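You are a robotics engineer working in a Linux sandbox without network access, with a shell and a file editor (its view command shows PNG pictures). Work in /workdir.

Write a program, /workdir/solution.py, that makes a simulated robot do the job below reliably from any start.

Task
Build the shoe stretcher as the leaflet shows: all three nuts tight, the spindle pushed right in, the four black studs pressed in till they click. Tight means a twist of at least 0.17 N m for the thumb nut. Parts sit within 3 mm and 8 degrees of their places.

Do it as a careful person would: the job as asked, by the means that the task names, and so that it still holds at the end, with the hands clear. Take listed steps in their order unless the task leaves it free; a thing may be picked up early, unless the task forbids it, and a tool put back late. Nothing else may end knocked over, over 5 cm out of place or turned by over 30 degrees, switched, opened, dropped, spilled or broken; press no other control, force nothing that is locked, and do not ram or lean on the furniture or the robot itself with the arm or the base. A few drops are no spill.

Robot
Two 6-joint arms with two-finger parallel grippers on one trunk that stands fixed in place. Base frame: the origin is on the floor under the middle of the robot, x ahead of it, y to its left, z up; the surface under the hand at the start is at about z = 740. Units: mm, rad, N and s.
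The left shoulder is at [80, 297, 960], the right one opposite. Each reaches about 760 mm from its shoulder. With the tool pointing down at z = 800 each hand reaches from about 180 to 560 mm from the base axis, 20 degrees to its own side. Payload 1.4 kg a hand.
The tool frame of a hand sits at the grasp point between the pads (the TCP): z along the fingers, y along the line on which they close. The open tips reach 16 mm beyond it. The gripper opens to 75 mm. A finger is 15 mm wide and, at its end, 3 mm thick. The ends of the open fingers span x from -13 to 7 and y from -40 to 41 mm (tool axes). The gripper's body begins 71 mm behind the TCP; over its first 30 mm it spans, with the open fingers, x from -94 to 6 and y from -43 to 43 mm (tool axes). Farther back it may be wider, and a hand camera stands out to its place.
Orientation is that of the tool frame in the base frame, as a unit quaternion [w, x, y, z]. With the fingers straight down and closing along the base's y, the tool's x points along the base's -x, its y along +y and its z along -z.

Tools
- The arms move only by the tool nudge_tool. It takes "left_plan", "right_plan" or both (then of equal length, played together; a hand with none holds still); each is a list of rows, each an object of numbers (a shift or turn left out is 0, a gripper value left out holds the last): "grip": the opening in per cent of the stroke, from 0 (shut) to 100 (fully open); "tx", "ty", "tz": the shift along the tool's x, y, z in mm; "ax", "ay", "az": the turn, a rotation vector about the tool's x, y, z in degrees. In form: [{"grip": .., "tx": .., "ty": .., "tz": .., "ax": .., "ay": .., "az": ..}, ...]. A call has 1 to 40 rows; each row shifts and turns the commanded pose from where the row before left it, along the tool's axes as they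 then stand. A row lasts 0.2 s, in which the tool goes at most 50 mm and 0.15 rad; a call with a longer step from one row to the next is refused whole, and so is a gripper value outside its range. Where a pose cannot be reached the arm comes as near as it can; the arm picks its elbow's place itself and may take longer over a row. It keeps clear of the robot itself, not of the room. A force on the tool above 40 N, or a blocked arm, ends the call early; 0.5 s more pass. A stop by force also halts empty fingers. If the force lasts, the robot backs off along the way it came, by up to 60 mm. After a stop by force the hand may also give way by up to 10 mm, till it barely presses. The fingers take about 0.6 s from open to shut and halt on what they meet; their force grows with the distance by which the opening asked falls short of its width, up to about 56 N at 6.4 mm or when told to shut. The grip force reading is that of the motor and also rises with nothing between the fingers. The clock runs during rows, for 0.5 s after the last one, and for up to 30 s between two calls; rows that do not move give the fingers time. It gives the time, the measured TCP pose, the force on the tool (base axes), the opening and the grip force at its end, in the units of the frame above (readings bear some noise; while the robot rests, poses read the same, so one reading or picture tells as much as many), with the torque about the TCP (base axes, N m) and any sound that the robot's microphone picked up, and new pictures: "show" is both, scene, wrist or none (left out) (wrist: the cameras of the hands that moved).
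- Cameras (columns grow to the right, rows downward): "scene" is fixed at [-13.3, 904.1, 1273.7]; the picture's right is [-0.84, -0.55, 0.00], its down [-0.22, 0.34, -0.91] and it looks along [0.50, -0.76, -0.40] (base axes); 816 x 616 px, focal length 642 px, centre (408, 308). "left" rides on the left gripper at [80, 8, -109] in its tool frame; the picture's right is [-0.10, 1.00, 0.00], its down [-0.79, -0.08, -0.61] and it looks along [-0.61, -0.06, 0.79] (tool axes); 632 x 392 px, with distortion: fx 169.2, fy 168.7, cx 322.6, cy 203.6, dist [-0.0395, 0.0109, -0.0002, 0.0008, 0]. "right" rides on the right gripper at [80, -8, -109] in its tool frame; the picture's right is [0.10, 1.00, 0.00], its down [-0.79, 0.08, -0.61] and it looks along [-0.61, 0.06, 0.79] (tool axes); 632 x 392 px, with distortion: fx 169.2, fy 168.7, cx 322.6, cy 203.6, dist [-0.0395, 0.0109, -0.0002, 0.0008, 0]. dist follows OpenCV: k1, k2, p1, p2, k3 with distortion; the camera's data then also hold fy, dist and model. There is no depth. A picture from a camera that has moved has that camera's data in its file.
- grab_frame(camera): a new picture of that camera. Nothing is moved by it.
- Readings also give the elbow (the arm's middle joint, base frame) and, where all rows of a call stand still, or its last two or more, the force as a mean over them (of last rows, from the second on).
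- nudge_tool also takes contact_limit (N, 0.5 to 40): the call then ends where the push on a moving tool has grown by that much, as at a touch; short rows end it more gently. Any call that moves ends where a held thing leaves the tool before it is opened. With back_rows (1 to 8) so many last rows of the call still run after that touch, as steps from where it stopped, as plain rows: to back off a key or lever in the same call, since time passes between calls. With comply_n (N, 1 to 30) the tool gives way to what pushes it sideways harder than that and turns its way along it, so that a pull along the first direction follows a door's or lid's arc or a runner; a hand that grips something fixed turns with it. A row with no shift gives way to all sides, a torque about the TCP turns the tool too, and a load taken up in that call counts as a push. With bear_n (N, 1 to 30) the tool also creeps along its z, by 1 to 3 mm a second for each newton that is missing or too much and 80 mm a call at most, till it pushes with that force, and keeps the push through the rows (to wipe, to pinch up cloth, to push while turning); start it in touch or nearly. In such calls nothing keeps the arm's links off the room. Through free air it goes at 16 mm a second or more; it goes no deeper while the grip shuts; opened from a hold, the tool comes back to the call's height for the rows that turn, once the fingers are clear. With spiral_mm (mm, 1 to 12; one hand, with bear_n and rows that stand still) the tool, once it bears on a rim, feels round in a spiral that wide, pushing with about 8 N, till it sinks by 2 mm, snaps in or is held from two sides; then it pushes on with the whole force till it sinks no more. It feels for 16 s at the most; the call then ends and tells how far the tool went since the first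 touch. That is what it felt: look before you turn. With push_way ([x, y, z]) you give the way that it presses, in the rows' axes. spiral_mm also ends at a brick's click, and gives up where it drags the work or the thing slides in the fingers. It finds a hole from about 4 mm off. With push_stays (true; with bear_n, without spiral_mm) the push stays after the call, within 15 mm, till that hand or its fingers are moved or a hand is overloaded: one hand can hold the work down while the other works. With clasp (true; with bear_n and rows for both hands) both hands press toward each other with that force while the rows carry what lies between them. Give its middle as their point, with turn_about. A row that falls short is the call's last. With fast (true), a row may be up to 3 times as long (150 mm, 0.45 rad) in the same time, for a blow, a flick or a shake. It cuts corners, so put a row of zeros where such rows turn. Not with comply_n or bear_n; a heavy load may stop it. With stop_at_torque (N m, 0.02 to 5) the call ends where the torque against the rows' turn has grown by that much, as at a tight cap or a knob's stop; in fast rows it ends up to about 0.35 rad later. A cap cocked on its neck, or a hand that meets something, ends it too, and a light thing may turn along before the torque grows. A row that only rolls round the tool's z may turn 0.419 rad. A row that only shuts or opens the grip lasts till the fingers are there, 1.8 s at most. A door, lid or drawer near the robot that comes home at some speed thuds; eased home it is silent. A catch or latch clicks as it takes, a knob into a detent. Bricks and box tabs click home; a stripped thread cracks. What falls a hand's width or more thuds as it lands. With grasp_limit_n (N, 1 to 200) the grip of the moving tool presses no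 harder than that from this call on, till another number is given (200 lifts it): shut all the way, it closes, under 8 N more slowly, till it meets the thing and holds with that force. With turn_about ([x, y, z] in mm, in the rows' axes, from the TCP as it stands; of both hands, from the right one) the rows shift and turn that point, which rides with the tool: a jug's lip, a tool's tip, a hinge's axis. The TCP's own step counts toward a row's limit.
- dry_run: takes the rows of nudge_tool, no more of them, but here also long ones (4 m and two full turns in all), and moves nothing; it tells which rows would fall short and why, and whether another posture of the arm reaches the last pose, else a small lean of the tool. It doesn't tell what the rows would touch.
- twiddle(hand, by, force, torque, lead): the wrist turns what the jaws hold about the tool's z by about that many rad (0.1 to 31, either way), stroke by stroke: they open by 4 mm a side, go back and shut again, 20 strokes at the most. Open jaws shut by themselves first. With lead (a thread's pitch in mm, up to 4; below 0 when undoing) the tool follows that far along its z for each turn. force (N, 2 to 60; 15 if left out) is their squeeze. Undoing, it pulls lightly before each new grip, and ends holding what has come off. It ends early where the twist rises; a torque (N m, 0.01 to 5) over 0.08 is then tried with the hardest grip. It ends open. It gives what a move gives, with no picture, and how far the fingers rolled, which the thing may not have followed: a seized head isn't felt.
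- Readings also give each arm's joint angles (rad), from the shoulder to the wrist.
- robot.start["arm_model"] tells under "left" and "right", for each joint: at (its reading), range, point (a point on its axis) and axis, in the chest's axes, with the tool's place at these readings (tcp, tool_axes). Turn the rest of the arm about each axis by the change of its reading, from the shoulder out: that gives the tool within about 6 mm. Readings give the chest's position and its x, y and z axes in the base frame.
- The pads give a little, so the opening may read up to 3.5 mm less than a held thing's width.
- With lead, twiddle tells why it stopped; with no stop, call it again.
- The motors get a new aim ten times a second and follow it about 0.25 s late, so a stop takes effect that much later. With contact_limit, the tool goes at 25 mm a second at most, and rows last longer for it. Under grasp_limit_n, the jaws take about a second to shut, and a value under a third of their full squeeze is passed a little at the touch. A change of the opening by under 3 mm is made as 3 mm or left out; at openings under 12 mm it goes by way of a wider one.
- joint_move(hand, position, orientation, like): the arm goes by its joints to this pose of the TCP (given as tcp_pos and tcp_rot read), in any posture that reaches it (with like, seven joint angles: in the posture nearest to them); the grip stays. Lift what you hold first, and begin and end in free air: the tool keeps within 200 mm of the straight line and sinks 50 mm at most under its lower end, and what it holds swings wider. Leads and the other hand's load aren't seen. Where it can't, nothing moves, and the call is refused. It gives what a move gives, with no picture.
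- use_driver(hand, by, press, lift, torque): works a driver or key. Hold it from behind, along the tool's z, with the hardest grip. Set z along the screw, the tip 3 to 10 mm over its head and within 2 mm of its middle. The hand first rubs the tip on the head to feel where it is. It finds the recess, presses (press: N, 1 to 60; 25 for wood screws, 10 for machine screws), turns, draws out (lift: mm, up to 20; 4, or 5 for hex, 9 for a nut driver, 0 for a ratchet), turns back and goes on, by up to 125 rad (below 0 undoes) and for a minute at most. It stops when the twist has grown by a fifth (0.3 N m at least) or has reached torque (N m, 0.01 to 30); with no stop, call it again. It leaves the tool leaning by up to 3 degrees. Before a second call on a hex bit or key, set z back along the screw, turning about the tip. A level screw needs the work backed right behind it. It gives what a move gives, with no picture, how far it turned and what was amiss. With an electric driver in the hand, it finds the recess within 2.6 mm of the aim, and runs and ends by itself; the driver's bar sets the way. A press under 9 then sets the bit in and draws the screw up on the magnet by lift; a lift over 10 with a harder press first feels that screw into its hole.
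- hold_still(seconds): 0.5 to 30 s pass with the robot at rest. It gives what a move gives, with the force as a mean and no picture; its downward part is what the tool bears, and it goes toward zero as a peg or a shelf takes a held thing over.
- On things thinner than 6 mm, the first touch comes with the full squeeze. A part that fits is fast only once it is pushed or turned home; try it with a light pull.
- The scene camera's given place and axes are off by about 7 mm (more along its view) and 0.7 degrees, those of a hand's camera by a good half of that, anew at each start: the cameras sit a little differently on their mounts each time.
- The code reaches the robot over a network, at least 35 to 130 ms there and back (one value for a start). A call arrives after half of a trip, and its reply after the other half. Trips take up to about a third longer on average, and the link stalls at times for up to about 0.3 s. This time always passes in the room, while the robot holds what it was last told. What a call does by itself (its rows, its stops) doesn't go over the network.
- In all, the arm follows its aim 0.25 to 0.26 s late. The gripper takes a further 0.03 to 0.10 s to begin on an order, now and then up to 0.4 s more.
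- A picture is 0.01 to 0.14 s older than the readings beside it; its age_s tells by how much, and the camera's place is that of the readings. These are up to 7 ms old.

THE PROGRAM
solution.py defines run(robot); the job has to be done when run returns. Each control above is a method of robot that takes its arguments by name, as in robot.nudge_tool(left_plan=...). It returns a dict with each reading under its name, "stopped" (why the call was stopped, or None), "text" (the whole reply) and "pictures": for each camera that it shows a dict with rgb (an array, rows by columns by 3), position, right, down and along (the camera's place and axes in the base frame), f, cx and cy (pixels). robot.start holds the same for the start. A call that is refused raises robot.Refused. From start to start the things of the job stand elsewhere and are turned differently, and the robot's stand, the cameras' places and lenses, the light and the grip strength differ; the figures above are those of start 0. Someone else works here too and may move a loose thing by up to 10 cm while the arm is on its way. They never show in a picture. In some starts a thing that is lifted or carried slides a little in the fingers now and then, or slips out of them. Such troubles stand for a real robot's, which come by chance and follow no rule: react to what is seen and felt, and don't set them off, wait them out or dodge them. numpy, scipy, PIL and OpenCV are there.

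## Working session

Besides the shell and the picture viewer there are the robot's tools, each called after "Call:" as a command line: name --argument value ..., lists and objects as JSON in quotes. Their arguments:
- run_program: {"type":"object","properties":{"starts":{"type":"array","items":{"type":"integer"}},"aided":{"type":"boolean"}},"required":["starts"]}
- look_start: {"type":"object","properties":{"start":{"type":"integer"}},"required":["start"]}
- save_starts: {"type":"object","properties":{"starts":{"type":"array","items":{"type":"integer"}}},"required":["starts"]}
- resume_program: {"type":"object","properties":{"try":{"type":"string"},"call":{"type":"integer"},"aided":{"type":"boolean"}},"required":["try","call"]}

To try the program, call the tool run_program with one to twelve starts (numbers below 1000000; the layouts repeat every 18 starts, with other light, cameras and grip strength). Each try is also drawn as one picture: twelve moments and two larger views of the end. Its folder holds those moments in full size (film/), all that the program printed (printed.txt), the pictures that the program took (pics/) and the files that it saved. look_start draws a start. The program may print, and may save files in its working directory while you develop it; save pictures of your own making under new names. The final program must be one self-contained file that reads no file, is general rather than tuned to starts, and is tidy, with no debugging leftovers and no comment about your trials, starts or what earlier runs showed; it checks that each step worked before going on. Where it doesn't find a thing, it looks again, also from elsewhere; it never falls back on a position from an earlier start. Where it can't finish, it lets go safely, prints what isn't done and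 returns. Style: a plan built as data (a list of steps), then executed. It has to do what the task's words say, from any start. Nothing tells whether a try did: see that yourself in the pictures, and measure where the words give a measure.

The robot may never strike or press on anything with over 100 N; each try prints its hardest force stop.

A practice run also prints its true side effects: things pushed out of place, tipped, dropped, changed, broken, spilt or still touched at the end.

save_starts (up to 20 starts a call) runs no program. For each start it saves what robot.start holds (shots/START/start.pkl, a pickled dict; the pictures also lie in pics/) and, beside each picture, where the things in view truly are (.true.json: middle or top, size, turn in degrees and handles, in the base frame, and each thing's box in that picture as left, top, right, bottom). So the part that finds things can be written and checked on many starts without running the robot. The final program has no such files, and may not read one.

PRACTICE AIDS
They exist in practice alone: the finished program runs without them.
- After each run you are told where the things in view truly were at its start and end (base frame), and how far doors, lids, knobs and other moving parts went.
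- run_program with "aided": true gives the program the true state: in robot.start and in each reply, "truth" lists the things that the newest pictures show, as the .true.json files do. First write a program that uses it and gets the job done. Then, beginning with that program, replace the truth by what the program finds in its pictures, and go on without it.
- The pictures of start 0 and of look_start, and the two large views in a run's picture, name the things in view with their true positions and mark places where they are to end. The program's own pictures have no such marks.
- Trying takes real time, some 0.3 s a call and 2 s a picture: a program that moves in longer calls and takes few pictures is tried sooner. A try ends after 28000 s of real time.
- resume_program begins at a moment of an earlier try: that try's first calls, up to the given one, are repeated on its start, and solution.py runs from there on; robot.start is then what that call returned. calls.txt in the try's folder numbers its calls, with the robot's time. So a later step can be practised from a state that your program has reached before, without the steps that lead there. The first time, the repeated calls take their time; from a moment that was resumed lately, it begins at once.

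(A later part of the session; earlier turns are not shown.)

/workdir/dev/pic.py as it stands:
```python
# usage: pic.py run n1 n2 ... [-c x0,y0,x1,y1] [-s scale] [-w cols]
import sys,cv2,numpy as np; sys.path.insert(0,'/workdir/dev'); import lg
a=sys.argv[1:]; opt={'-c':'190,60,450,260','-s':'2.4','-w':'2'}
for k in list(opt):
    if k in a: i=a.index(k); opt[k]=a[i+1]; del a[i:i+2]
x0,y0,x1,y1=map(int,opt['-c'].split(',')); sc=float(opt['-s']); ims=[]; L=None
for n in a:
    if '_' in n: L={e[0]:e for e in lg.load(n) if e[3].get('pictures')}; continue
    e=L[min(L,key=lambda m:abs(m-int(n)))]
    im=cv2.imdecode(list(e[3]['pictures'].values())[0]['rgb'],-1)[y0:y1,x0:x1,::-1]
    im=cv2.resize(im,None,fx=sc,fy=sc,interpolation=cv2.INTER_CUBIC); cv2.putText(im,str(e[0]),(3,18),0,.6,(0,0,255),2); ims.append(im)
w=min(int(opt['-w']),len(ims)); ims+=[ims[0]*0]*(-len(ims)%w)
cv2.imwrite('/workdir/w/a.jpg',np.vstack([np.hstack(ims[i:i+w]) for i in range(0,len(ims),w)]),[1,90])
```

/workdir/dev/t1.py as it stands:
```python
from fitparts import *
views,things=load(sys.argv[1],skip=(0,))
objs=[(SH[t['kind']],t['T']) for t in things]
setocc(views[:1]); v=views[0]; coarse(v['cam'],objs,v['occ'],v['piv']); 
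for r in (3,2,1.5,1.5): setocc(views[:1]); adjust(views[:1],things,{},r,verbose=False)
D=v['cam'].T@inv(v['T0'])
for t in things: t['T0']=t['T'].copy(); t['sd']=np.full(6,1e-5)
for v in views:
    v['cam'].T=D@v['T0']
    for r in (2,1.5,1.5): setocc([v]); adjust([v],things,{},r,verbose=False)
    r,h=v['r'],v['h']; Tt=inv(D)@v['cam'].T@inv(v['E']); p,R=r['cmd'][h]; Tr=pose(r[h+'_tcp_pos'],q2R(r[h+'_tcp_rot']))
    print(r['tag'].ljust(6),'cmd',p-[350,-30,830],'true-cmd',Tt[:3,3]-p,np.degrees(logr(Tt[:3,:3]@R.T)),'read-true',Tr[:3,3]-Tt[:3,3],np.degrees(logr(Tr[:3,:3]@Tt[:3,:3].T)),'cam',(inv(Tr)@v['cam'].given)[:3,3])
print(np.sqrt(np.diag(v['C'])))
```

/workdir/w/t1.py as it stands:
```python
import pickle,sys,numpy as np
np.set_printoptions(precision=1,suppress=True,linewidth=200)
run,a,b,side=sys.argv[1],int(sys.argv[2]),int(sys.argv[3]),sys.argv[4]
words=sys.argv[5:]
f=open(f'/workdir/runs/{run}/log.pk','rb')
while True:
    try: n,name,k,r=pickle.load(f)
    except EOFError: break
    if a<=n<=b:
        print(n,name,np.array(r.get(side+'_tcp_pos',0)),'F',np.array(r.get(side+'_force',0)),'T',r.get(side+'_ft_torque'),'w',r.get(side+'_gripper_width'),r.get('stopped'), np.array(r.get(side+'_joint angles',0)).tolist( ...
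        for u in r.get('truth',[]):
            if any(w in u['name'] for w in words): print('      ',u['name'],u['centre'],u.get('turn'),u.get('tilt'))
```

View /workdir/w/a.jpg

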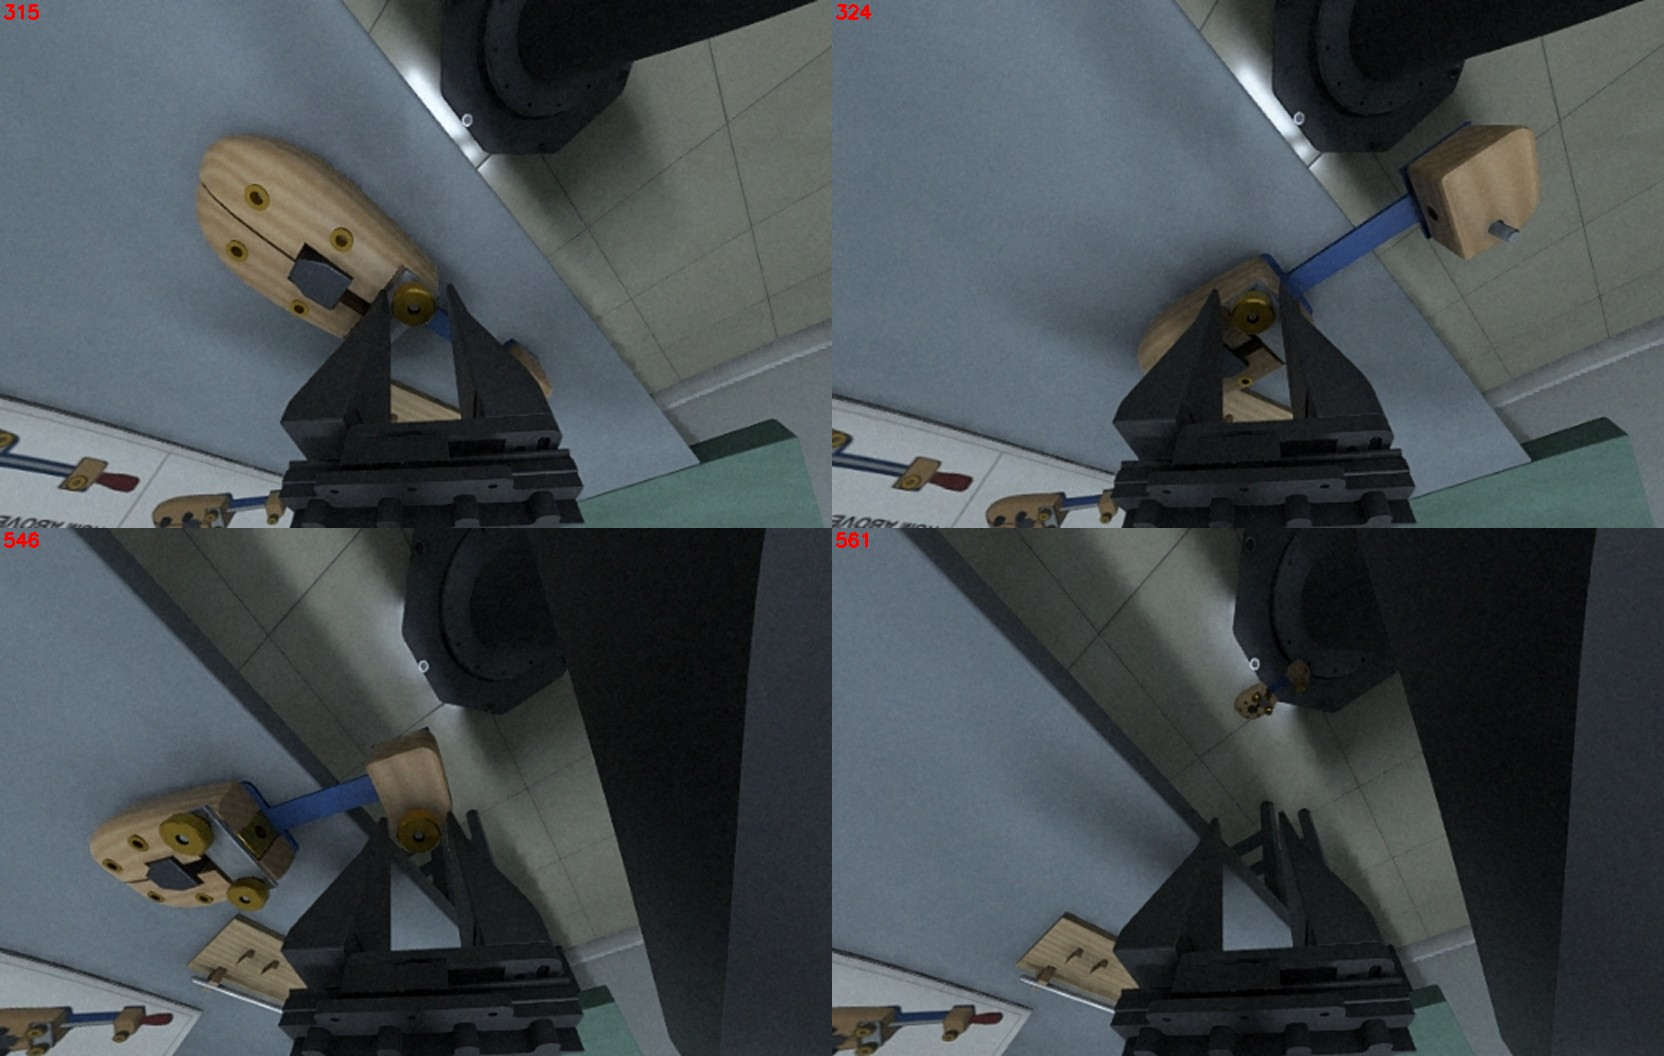

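```bash
cd /workdir; export OMP_NUM_THREADS=1 OPENBLAS_NUM_THREADS=1; python w/t1.py 027_start43 333 338 left frame | cut -c1-150; python w/t1.py 027_start43 367 370 left frame | cut -c1-150;python dev/pic.py 027_start43 334 336 368 452 -c 120,20,520,300 -s 2; git -C /workdir status 2>/dev/null | head -1
```

```text
333 nudge_tool [301.4 -15.5 806.5] F [-1.8  1.8  0.1] T [0.02, -0.01, -0.05] w 41.4 None [0.84, 0.695, 0.0, 1.588, 0.785, 1.545, 0.651]
       stretcher frame [339.0, -8.0, 766.0] None 0
334 grab_frame 0 F 0 T None w None None 0
       stretcher frame [339.0, -8.0, 766.0] None 0
335 nudge_tool [302.5 -18.3 771.5] F [-0.1 -0.7  1.2] T [0.05, 0.02, -0.02] w 41.4 None [0.841, 0.768, 0.0, 1.616, 0.679, 1.545, 0.653]
       stretcher frame [339.0, -8.0, 766.0] None 0
336 grab_frame 0 F 0 T None w None None 0
       stretcher frame [339.0, -8.0, 766.0] None 0
337 nudge_tool [301.6 -18.1 765.6] F [-0.4  0.1  4. ] T [-0.13, -0.25, -0.02] w 41.4 None [0.843, 0.777, 0.0, 1.627, 0.66, 1.545, 0.654]
       stretcher frame [339.0, -8.0, 766.0] None 0
338 nudge_tool [301.2 -16.7 763.8] F [-0.3  0.2  3.1] T [-0.11, -0.2, 0.04] w 53.6 None [0.841, 0.782, 0.0, 1.628, 0.66, 1.543, 0.658]
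       stretcher frame [339.0, -8.0, 766.0] None 0
367 nudge_tool [299.5 -25.3 770.5] F [-0.7  2.6  0.1] T [-0.02, 0.02, -0.02] w 42.6 None [0.852, 0.785, 0.0, 1.592, 0.7, 1.543, 0.723]
       stretcher frame [338.0, -13.0, 766.0] None 0
368 grab_frame 0 F 0 T None w None None 0
       stretcher frame [338.0, -13.0, 766.0] None 0
369 nudge_tool [300.4 -26.1 766.3] F [-0.7  0.9  2.9] T [-0.04, -0.16, 0.0] w 42.6 None [0.852, 0.794, 0.0, 1.593, 0.684, 1.543, 0.723]
       stretcher frame [338.0, -13.0, 766.0] None 0
370 nudge_tool [301.1 -25.8 764.4] F [-1.7  0.9  1. ] T [0.04, 0.04, -0.01] w 54.3 None [0.85, 0.794, 0.0, 1.602, 0.67, 1.543, 0.723]
       stretcher frame [339.0, -14.0, 766.0] None 0
```

View /workdir/w/a.jpg

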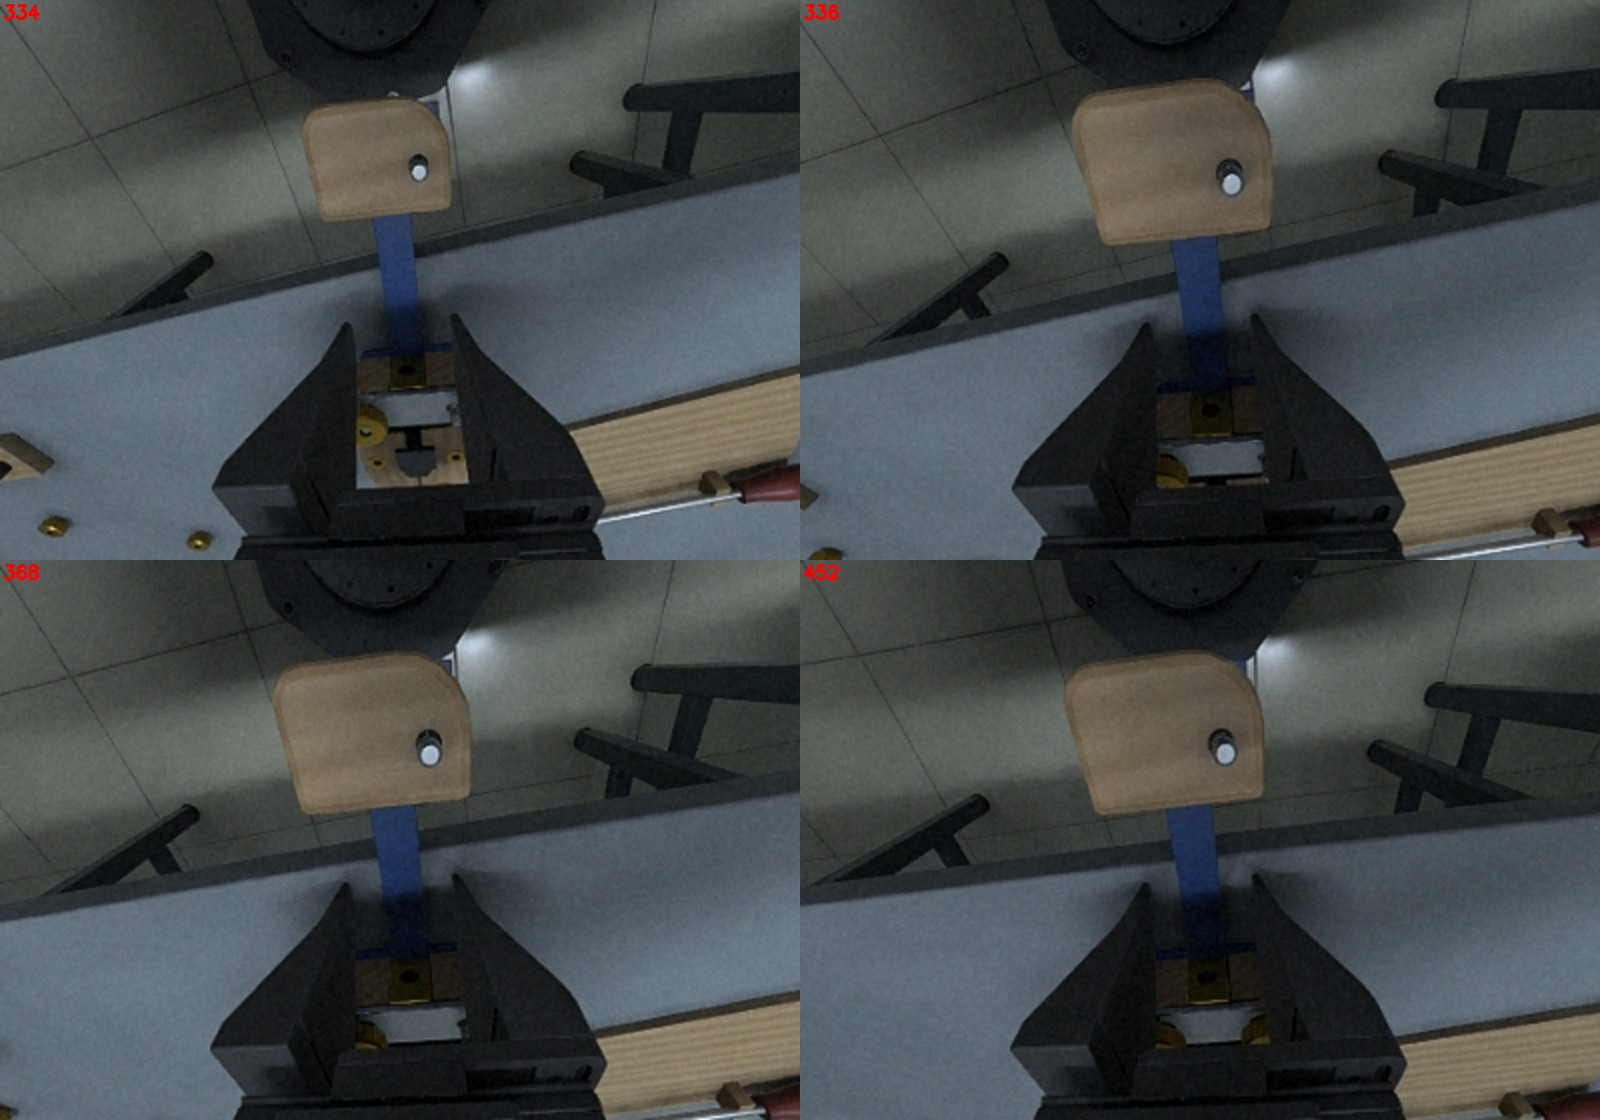

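```bash
cd /workdir; grep -n -i -B1 -A12 "^def finger\|^FINGERS\|^PALM" src/p1_shapes.py | cut -c1-190 | head -50; cat src/p5_site.py | head -40
```

```text
200-
201:def finger_shape(side):
202-    def section(z, back, inner, outer):
203-        return [(7, 0, z), (7, side * outer, z), (back, side * inner, z), (back, side * max(outer * 0.7, inner + 0.5), z)]
204-
205-    tip = section(14.5, -6.7, 0, 2.3) + [(x, side * y, 16) for x in (5.4, -4.7) for y in (0, 1.6)]
206-    middle = section(-11.6, -26.3, 0, 7)
207-    root = section(-44.5, -63.9, 5.3, 20.7) + section(-58, -63.9, 7.5, 26)
208-    return Shape([(tip + middle, BLACK), (middle + root, BLACK)], crease=179)
209-
210-
211-SHAPES = {
212-    "frame": frame_shape(),
213-    "left toe": toe_shape(1),
--
235-}
236:FINGERS = {side: finger_shape(side) for side in (1, -1)}
237:PALM = Shape([(box(-94, 12, -45, 45, -101, -70), BLACK), (box(-90, 12, -68, 68, -80, -58), BLACK),
238-              (lathe([(32, -100), (32, -260)], -44, 0, 8), BLACK)], step=10)
239-CAMERA = Shape([([(x, y, z) for x, z in ((94, -98), (66, -119), (82, -141), (110, -119)) for y in (-26, 26)], BLACK),
240-                (box(-12, 70, -14, 14, -142, -120), BLACK)], step=10)
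241-SIX_WAYS = (Z, X, -X, Y, -Y, -Z)
242-
243-
244-@dataclass
245-class Look:
246-    """A thing's colour, and which of its directions may point up: in a steady rest, the usual one first, or aslant."""
247-    colour: int
248-    rests: tuple = (Z,)
249-    slants: tuple = ()


# ---------------------------------------------------------------- the table as a map

CELL, MAP_CORNER, MAP_SIZE = 2.5, np.array([-150.0, -850.0]), np.array([520, 680])
MAP_POINTS = np.moveaxis(np.indices(MAP_SIZE), 0, 2) * CELL + MAP_CORNER
PLATFORM_EDGE, PLATFORM_TOP = 172, 878


def lookup(chart, points):
    cells = np.clip(np.rint((points[..., :2] - MAP_CORNER) / CELL).astype(int), 0, MAP_SIZE - 1)
    return chart[cells[..., 0], cells[..., 1]]


def widen(chart, mm):
    size = 2 * round(mm / CELL) + 1
    return cv2.dilate(chart, cv2.getStructuringElement(cv2.MORPH_ELLIPSE, (size, size)))


def room_in(mask):
    """For each cell of a mask, the distance to its border."""
    return cv2.distanceTransform(mask.astype(np.uint8), cv2.DIST_L2, 5) * CELL


def relief(bodies):
    """The height of whatever is uppermost in each cell: the table, the robot's stand or one of the bodies."""
    chart = np.where(MAP_POINTS[..., 0] < PLATFORM_EDGE, PLATFORM_TOP, TABLE).astype(np.float32)
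    for shape, T in bodies:
        for corners, planes in zip(shape.corners, shape.planes):
            cells = (carry(T, corners)[:, :2] - MAP_CORNER) / CELL
            window = tuple(slice(max(int(a), 0), max(int(b) + 2, 0)) for a, b in zip(cells.min(0), cells.max(0)))
            a, b, c, d = (planes @ inverse(T)).T
            depth = -(MAP_POINTS[window] @ [a, b] + d) + 0.4 * CELL * np.hypot(a, b)
            top = np.where(c > 0, depth / np.maximum(c, 1e-6), np.inf).min(2)
            bottom = np.where(c <= 0, depth / np.minimum(c, -1e-6), -np.inf).max(2)
            chart[window] = np.maximum(chart[window], np.where(top > bottom, top, TABLE))
    return chart


def chart_colour(views, colour):
```

```bash
cd /workdir; export OMP_NUM_THREADS=1 OPENBLAS_NUM_THREADS=1; awk '/=== .*left toe block 0/{p=1} /=== .*left toe block 2/{p=0} p' runs/027_start44/trace.txt | cut -c1-170; python w/t1.py 027_start44 90 100 right "left toe" | cut -c1-150;  awk '/=== .*link plate 0/{p=1} /=== .*link plate 2/{p=0} p' runs/027_start49/trace.txt | cut -c1-170; python dev/pic.py 027_start44 92 94 98 027_start49 235 237 241 -c 170,60,470,290 -s 2 -w 3
```

```text
=== #88 t160 cpu41 fit the left toe block 0
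#88 plan left toe [ 721. -157.  740.] y-66 right [ 690. -105.  761.] z[ 0.8 -0.2 -0.6] yaw-36 skew43 w25 o75
#92  look r left toe:T0.80
#92  observe ['heel', 'left toe'] False heel0.00 left 0.81
#94  look r left toe:T0.80
#96  grasped left toe F[7. 4. 0.] Mz-0.04 w22.9 lag[-2.2 -0.6 -3.2] off [-2.5  0.6  0.9]
#98  look r 
#98  choose left toe True 0.51 moved [ -4.2   1.5  -9.9  -4.9 -11.6   2.6]
#98 SETBACK there is nowhere to take the left toe
=== #98 t187 cpu51 fit the left toe block 1
#99 SETBACK there is nowhere to take the left toe
90 nudge_tool [ 693.4 -103.2  814.6] F [2.  0.5 0.9] T [-0.01, 0.03, 0.01] w 75.1 None [0.393, 1.262, 0.0, 0.7, 0.393, 2.101, 0.677]
       left toe block [721.0, -159.0, 758.0] None 0
91 hold_still [ 693.5 -103.   814.5] F [-0.6 -0.4  0.3] T [-0.01, 0.03, 0.02] w 75.1 None [0.393, 1.262, 0.0, 0.702, 0.391, 2.101, 0.677]
       left toe block [721.0, -159.0, 758.0] None 0
92 grab_frame 0 F 0 T None w None None 0
       left toe block [721.0, -159.0, 758.0] None 0
93 nudge_tool [ 692.1 -103.   775.1] F [-3.9 -1.5  0.2] T [0.04, 0.0, 0.01] w 75.1 None [0.394, 1.33, 0.0, 0.716, 0.319, 2.105, 0.681]
       left toe block [721.0, -159.0, 758.0] None 0
94 grab_frame 0 F 0 T None w None None 0
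       left toe block [721.0, -159.0, 758.0] None 0
95 nudge_tool [ 693.1 -103.5  766.9] F [-3.9 -2.   2.4] T [0.03, -0.03, -0.02] w 75.1 None [0.393, 1.347, 0.0, 0.717, 0.297, 2.103, 0.681]
       left toe block [721.0, -159.0, 758.0] None 0
96 nudge_tool [ 694.5 -104.9  765.3] F [7.4 3.9 0.3] T [-0.07, 0.04, -0.04] w 22.9 None [0.391, 1.353, 0.0, 0.716, 0.286, 2.108, 0.674]
       left toe block [755.0, -150.0, 759.0] None 3
97 nudge_tool [ 687.1 -107.1  772.1] F [ 3.7  2.3 -1.1] T [-0.01, 0.03, 0.02] w 22.2 None [0.391, 1.325, 0.0, 0.726, 0.342, 2.105, 0.677]
       left toe block [749.0, -151.0, 762.0] None 3
98 grab_frame 0 F 0 T None w None None 0
       left toe block [749.0, -151.0, 762.0] None 3
99 nudge_tool [ 687.3 -107.2  807.2] F [ 2.6  0.7 -2. ] T [0.02, 0.01, -0.05] w 22.2 None [0.391, 1.272, 0.0, 0.689, 0.433, 2.101, 0.677]
       left toe block [749.0, -150.0, 794.0] None 6
100 nudge_tool [ 688.  -106.4  842.9] F [-1.  -0.7 -1.4] T [0.02, 0.01, -0.02] w 22.2 None [0.391, 1.25, 0.0, 0.593, 0.553, 2.101, 0.677]
       left toe block [751.0, -150.0, 830.0] None 6
=== #231 t420 cpu83 fit the link plate 0
#231 plan link [563. 136. 758.] y-3 left [563. 137. 771.] z[-0.  -0.2 -1. ] yaw87 skew0 w24 o48
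#235  look l board:T0.67 link:T0.88
#237  look l link:T0.80
#239  grasped link F[-1. -0. -0.] Mz0.08 w25.2 lag[-0.5 -1.1  1.8] off [-1.8  1.   3. ]
#241  look l link:T0.65 (dz1 tilt2/2)
#241 SETBACK there is nowhere to take the link
=== #241 t435 cpu84 fit the link plate 1
#242 SETBACK there is nowhere to take the link
```

View /workdir/w/a.jpg

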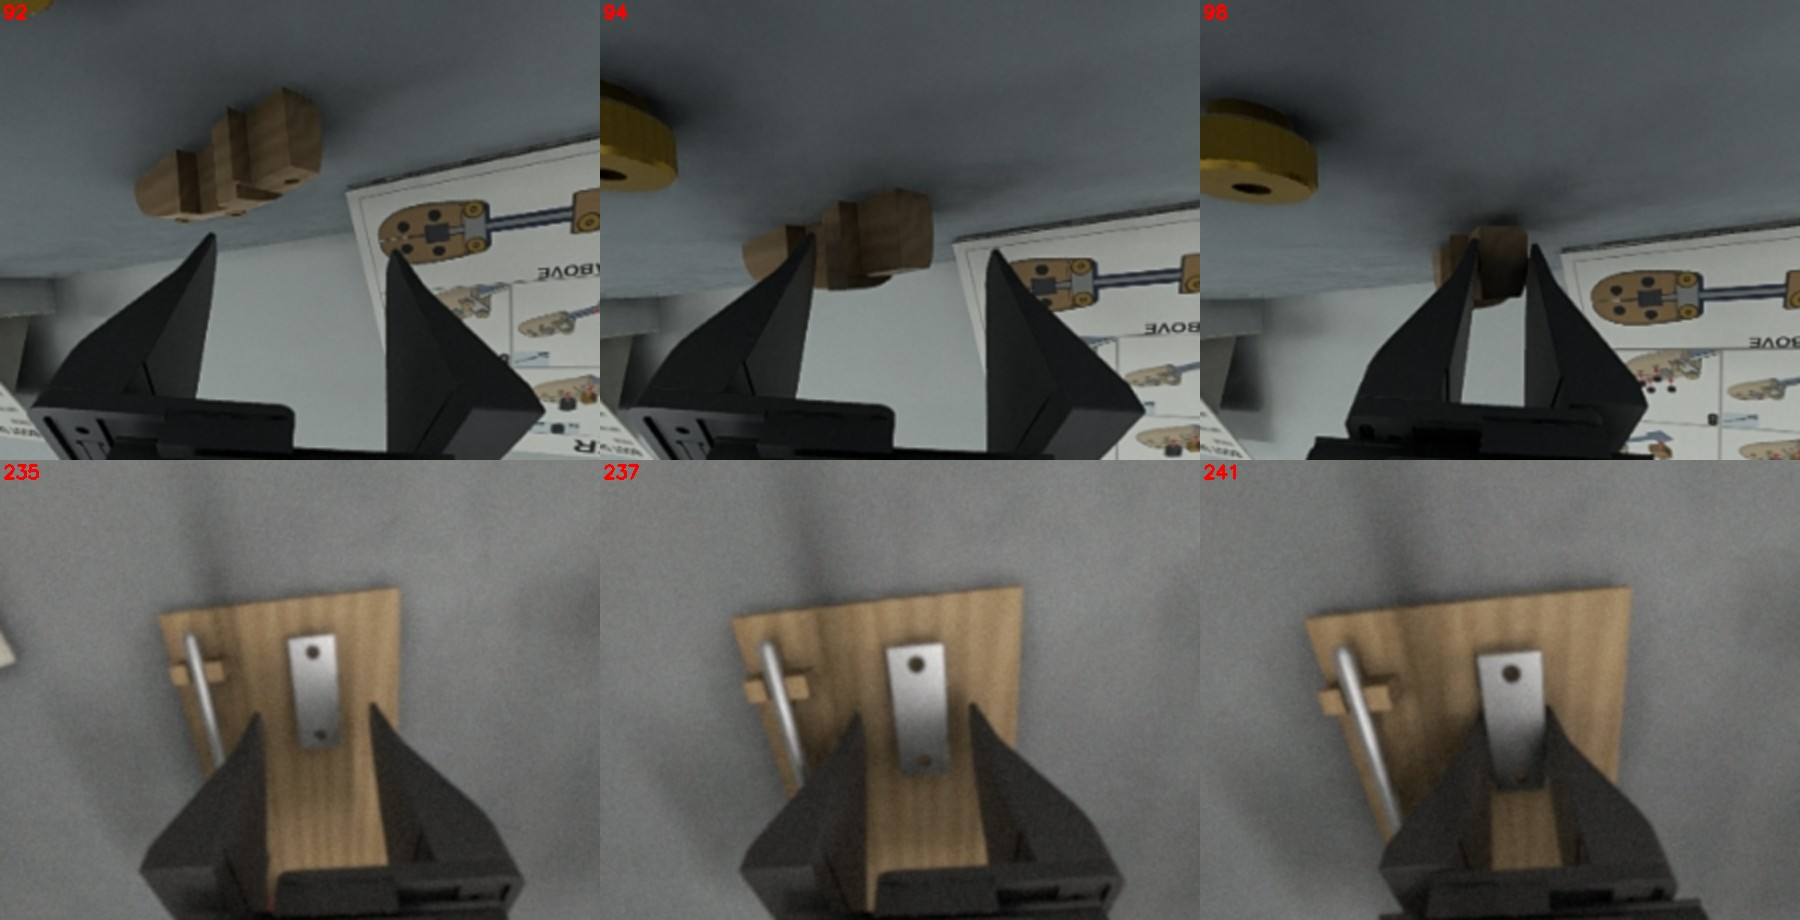

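```bash
cd /workdir; grep -n -A8 '"board":' src/p1_shapes.py | head -14 | cut -c1-200; grep -n -A8 "^HOLDERS" src/p1_shapes.py | cut -c1-200; for s in runs/02[37]_start*; do grep -h -A4 "plan link" $s/trace.txt | grep -E "plan|grasped" | sed -E 's/.*plan link.*(left|right) \[[^]]*\]/\1/; s/.*grasped link//' | tr '\n' ' ' | cut -c1-170; echo " ${s:14}"; done | grep off; python dev/pic.py 027_start49 10 14 027_start20 10 7 -c 200,100,420,260 -s 4 -w 2
```

```text
231:    "board": Shape([(box(-119.9, 119.9, -64.8, 64.8, 0, 7.2), WOOD)], step=3),
232-    "rack": Shape([(box(-75, 75, -19.85, 19.85, 0, 13.3), WOOD)], step=3, twofold=True),
233-    "leaflet": Shape([([(x, y + back, z) for x in (-210, 210) for y, z in ((0, 0), (135, 265)) for back in (0, 60)],
234-                       WHITE)], step=8),
235-}
236-FINGERS = {side: finger_shape(side) for side in (1, -1)}
237-PALM = Shape([(box(-94, 12, -45, 45, -101, -70), BLACK), (box(-90, 12, -68, 68, -80, -58), BLACK),
238-              (lathe([(32, -100), (32, -260)], -44, 0, 8), BLACK)], step=10)
239-CAMERA = Shape([([(x, y, z) for x, z in ((94, -98), (66, -119), (82, -141), (110, -119)) for y in (-26, 26)], BLACK),
--
258:    "board": Look(WOOD),
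259-    "frame": Look(BLUE),
260-    "rack": Look(WOOD),
261-    "left toe": toe_look(1),
272:HOLDERS = {
273-    "frame": [],
274-    "board": [("link", flat(70.1, -16.8, 90, 18)), ("spindle", shift(-9, 44.4, 24))],
275-    "rack": [("stud", shift(x, 0, 8)) for x in (-54, -18, 18, 54)],
276-}
left z[ 0.  -0.2 -1. ] yaw-79 skew0 w24 o48  F[-2.  2.  0.] Mz-0.04 w22.8 lag[ 0.4  0.3 -0.3] off [ 0.7 -1.3  1.5] 
left z[ 0.3 -0.1 -0.9] yaw-25 skew0 w64 o75  F[-2. -0.  1.] Mz-0.02 w63.4 lag[0.  0.4 0.3] off [2.4 0.1 1.1] 
left z[ 0. -0. -1.] yaw-93 skew0 w24 o48  F[ 1. -1.  2.] Mz-0.04 w22.9 lag[-1.3  1.1 -3. ] off [-0.3  0.9 -1.5] 
left z[ 0.3 -0.  -0.9] yaw-3 skew0 w64 o75  F[-1.  0.  0.] Mz0.03 w63.2 lag[-0.9 -1.6 -1.8] off [ 0.1  0.6 -0.2] 
left z[ 0. -0. -1.] yaw87 skew0 w24 o48  F[-0.  0. -0.] Mz0.06 w23.0 lag[-0.1  1.2 -1.7] off [-0.1 -0.  -0.2] 
left z[ 0.  0. -1.] yaw-100 skew0 w24 o48  F[-1.  0.  2.] Mz-0.01 w22.8 lag[-2.   1.4 -3.6] off [-0.1  1.2 -1.9] 
left z[ 0.  0. -1.] yaw-71 skew0 w24 o48  F[-0.  0. -0.] Mz0.05 w22.9 lag[0.3 0.3 0.3] off [-0.2  0.1  1.7] 
left z[ 0.  0. -1.] yaw-79 skew0 w24 o48  F[-1.  1.  1.] Mz-0.01 w22.9 lag[-0.6  1.  -1.9] off [ 0.2  1.7 -0.1] 
left z[ 0.3 -0.  -0.9] yaw-3 skew0 w64 o75  F[-3. -0.  2.] Mz-0.03 w63.2 lag[-1.3  1.4 -3.6] off [-1.4 -0.4 -1.6] 
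left z[ 0.  -0.2 -1. ] yaw-82 skew0 w24 o48  F[ 0. -1.  2.] Mz-0.01 w22.8 lag[-0.5 -0.1 -2.7] off [-0.1 -0.1 -1.2] left z[ 0.  0. -1.] yaw10 skew0 w64 o75  F[ 1. -1.  1.]
left z[-0. -0. -1.] yaw-83 skew0 w24 o48  F[-1.  1.  0.] Mz0.03 w22.9 lag[ 0.3  0.5 -0.7] off [ 0.7 -0.3  0.4] 
left z[ 0.  -0.2 -1. ] yaw-82 skew0 w24 o48  F[-1.  1.  0.] Mz-0.01 w22.9 lag[ 0.1 -0.7 -1.8] off [ 0.4 -1.6 -0.5] 
left z[ 0.  -0.2 -1. ] yaw-89 skew0 w24 o48  F[-1. -0.  1.] Mz0.04 w22.9 lag[ 0.   0.2 -2.5] off [-0.5  0.1 -0.8] 
left z[ 0.  0. -1.] yaw-81 skew0 w24 o48  F[-1.  0.  0.] Mz0.00 w22.9 lag[-0.6  2.  -2.5] off [-0.9 -0.2 -0.9] 
left z[ 0.3  0.1 -0.9] yaw17 skew0 w64 o75  F[ 1. -0.  1.] Mz0.00 w63.0 lag[-0.1  1.3 -3.8] off [-1.5  0.3 -2.1] 
left z[ 0.  0. -1.] yaw-81 skew0 w24 o48  F[ 1. -0.  1.] Mz-0.02 w22.8 lag[-0.9  0.5 -2.8] off [-0.9  1.3 -1.2] 
left z[ 0.3 -0.1 -0.9] yaw-21 skew0 w64 o75  F[ 1. -0.  1.] Mz0.01 w63.1 lag[ 0.1 -1.1 -2.5] off [-0.5  0.1 -0.6] 
left z[-0.  -0.2 -1. ] yaw87 skew0 w24 o48  F[-1. -0. -0.] Mz0.08 w25.2 lag[-0.5 -1.1  1.8] off [-1.8  1.   3. ] 
```

View /workdir/w/a.jpg

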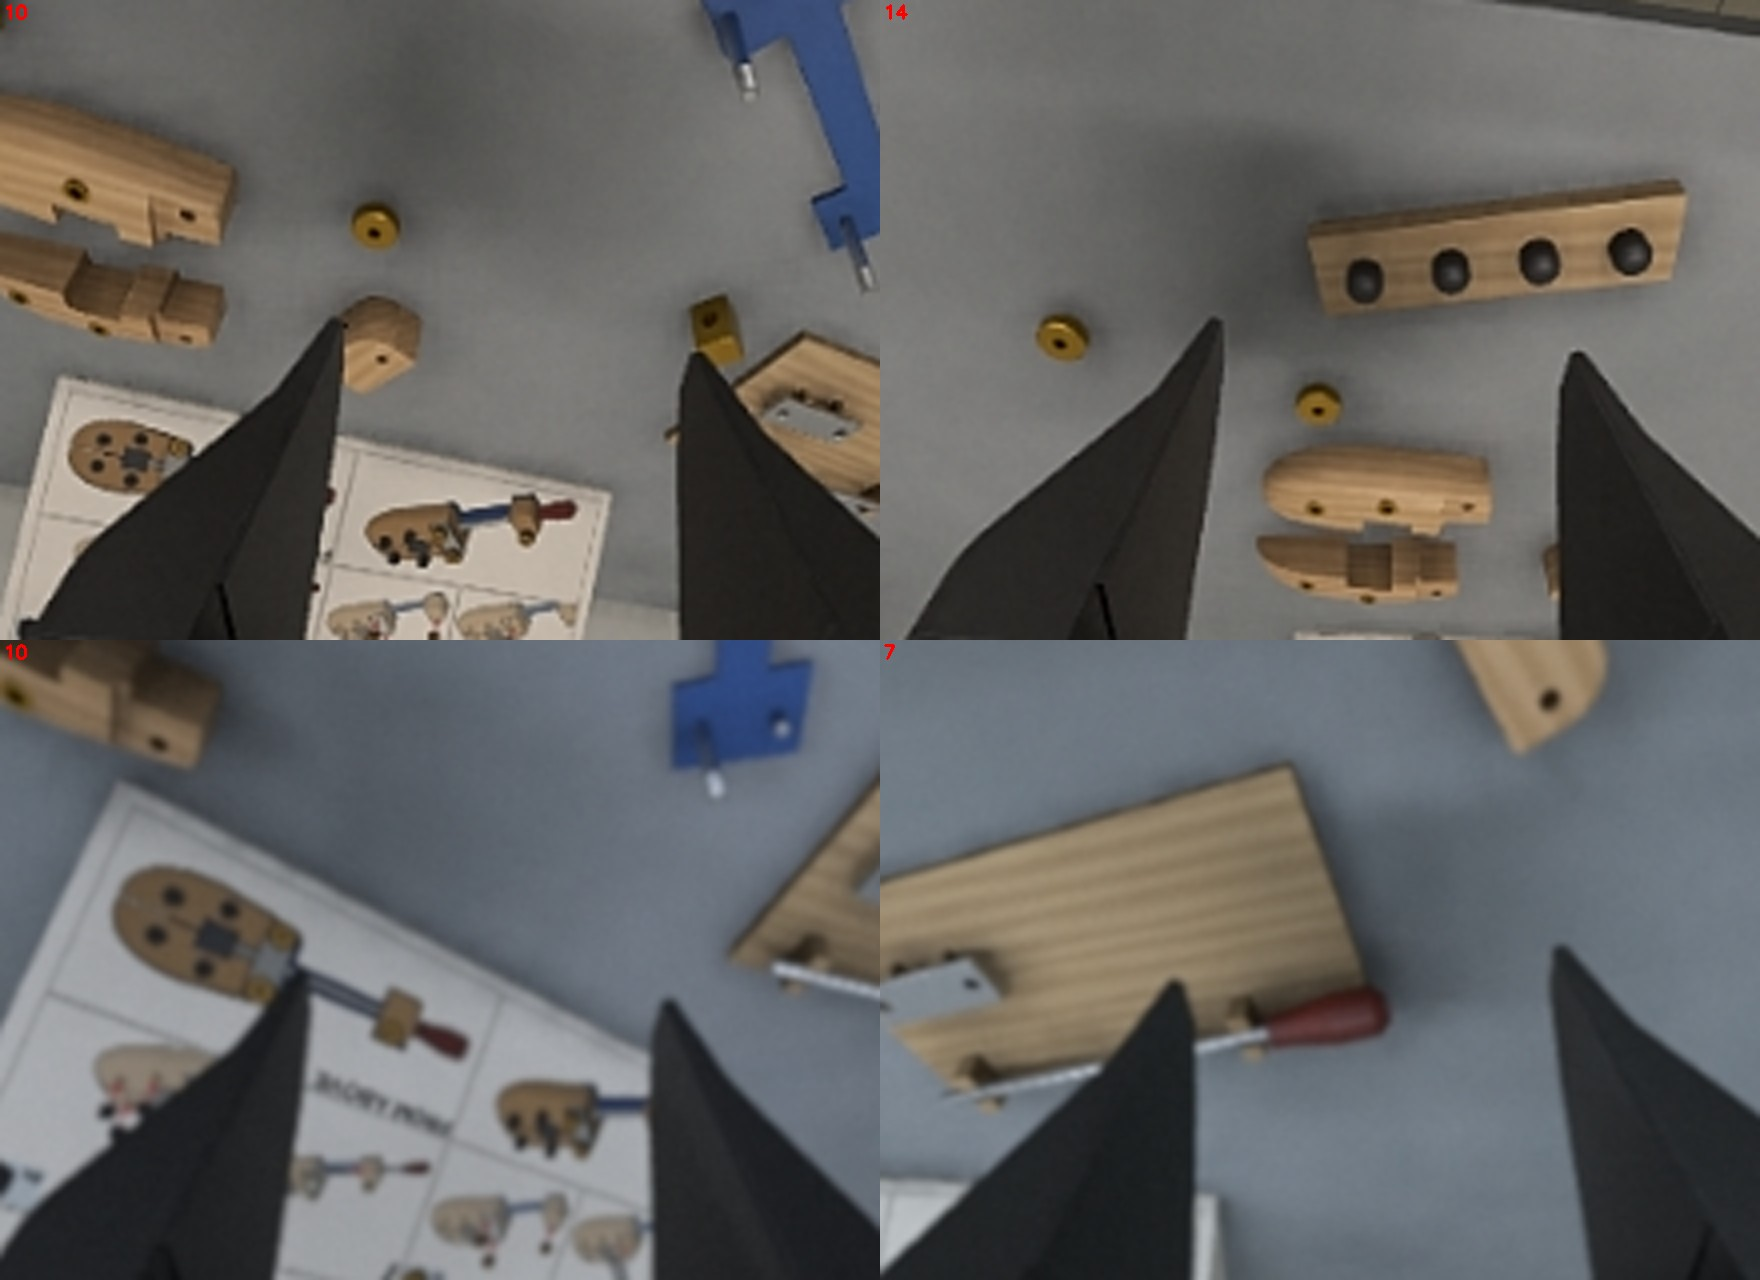

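```bash
cd /workdir; python w/t1.py 027_start49 236 242 left link board | cut -c1-170; grep -E "^#(2[5-9][0-9]|3[0-9][0-9]) .*look" runs/027_start18/trace.txt | head -3
```

```text
236 nudge_tool [560.6 140.3 780.8] F [0.1 0.2 1.2] T [0.03, 0.06, -0.03] w 47.3 None [0.171, 1.208, 0.0, 0.773, 1.155, 1.398, 1.656]
       link plate [560.0, 140.0, 760.0] None 0
       spindle board [580.0, 209.0, 753.0] None 0
237 grab_frame 0 F 0 T None w None None 0
       link plate [560.0, 140.0, 760.0] None 0
       spindle board [580.0, 209.0, 753.0] None 0
238 nudge_tool [558.  140.5 767.6] F [-7.1  1.2  1.1] T [0.03, -0.02, -0.03] w 47.3 None [0.173, 1.215, 0.0, 0.812, 1.114, 1.398, 1.656]
       link plate [560.0, 140.0, 760.0] None 0
       spindle board [580.0, 209.0, 753.0] None 0
239 nudge_tool [557.3 141.3 765.2] F [-1.2 -0.3 -0.2] T [0.04, -0.22, 0.08] w 25.2 None [0.171, 1.211, 0.0, 0.829, 1.1, 1.398, 1.662]
       link plate [559.0, 140.0, 760.0] None 0
       spindle board [579.0, 209.0, 753.0] None 0
240 nudge_tool [548.6 141.5 773.5] F [ 8.1 -0.9 -3.1] T [-0.13, 0.07, -0.02] w 25.2 None [0.173, 1.194, 0.0, 0.833, 1.147, 1.398, 1.658]
       link plate [550.0, 142.0, 767.0] None 2
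       spindle board [570.0, 211.0, 758.0] None 2
241 grab_frame 0 F 0 T None w None None 0
       link plate [550.0, 142.0, 767.0] None 2
       spindle board [570.0, 211.0, 758.0] None 2
242 nudge_tool [548.6 142.1 807.1] F [-0.3 -0.5 -3.4] T [-0.18, 0.08, -0.01] w 25.2 None [0.171, 1.169, 0.0, 0.745, 1.267, 1.398, 1.658]
       link plate [550.0, 143.0, 803.0] None 10
       spindle board [570.0, 210.0, 783.0] None 10
#260  look r nut:T0.87
#262  look r nut:T0.84
#266  look r nut:T0.83 (dz-0 tilt1/1)
```

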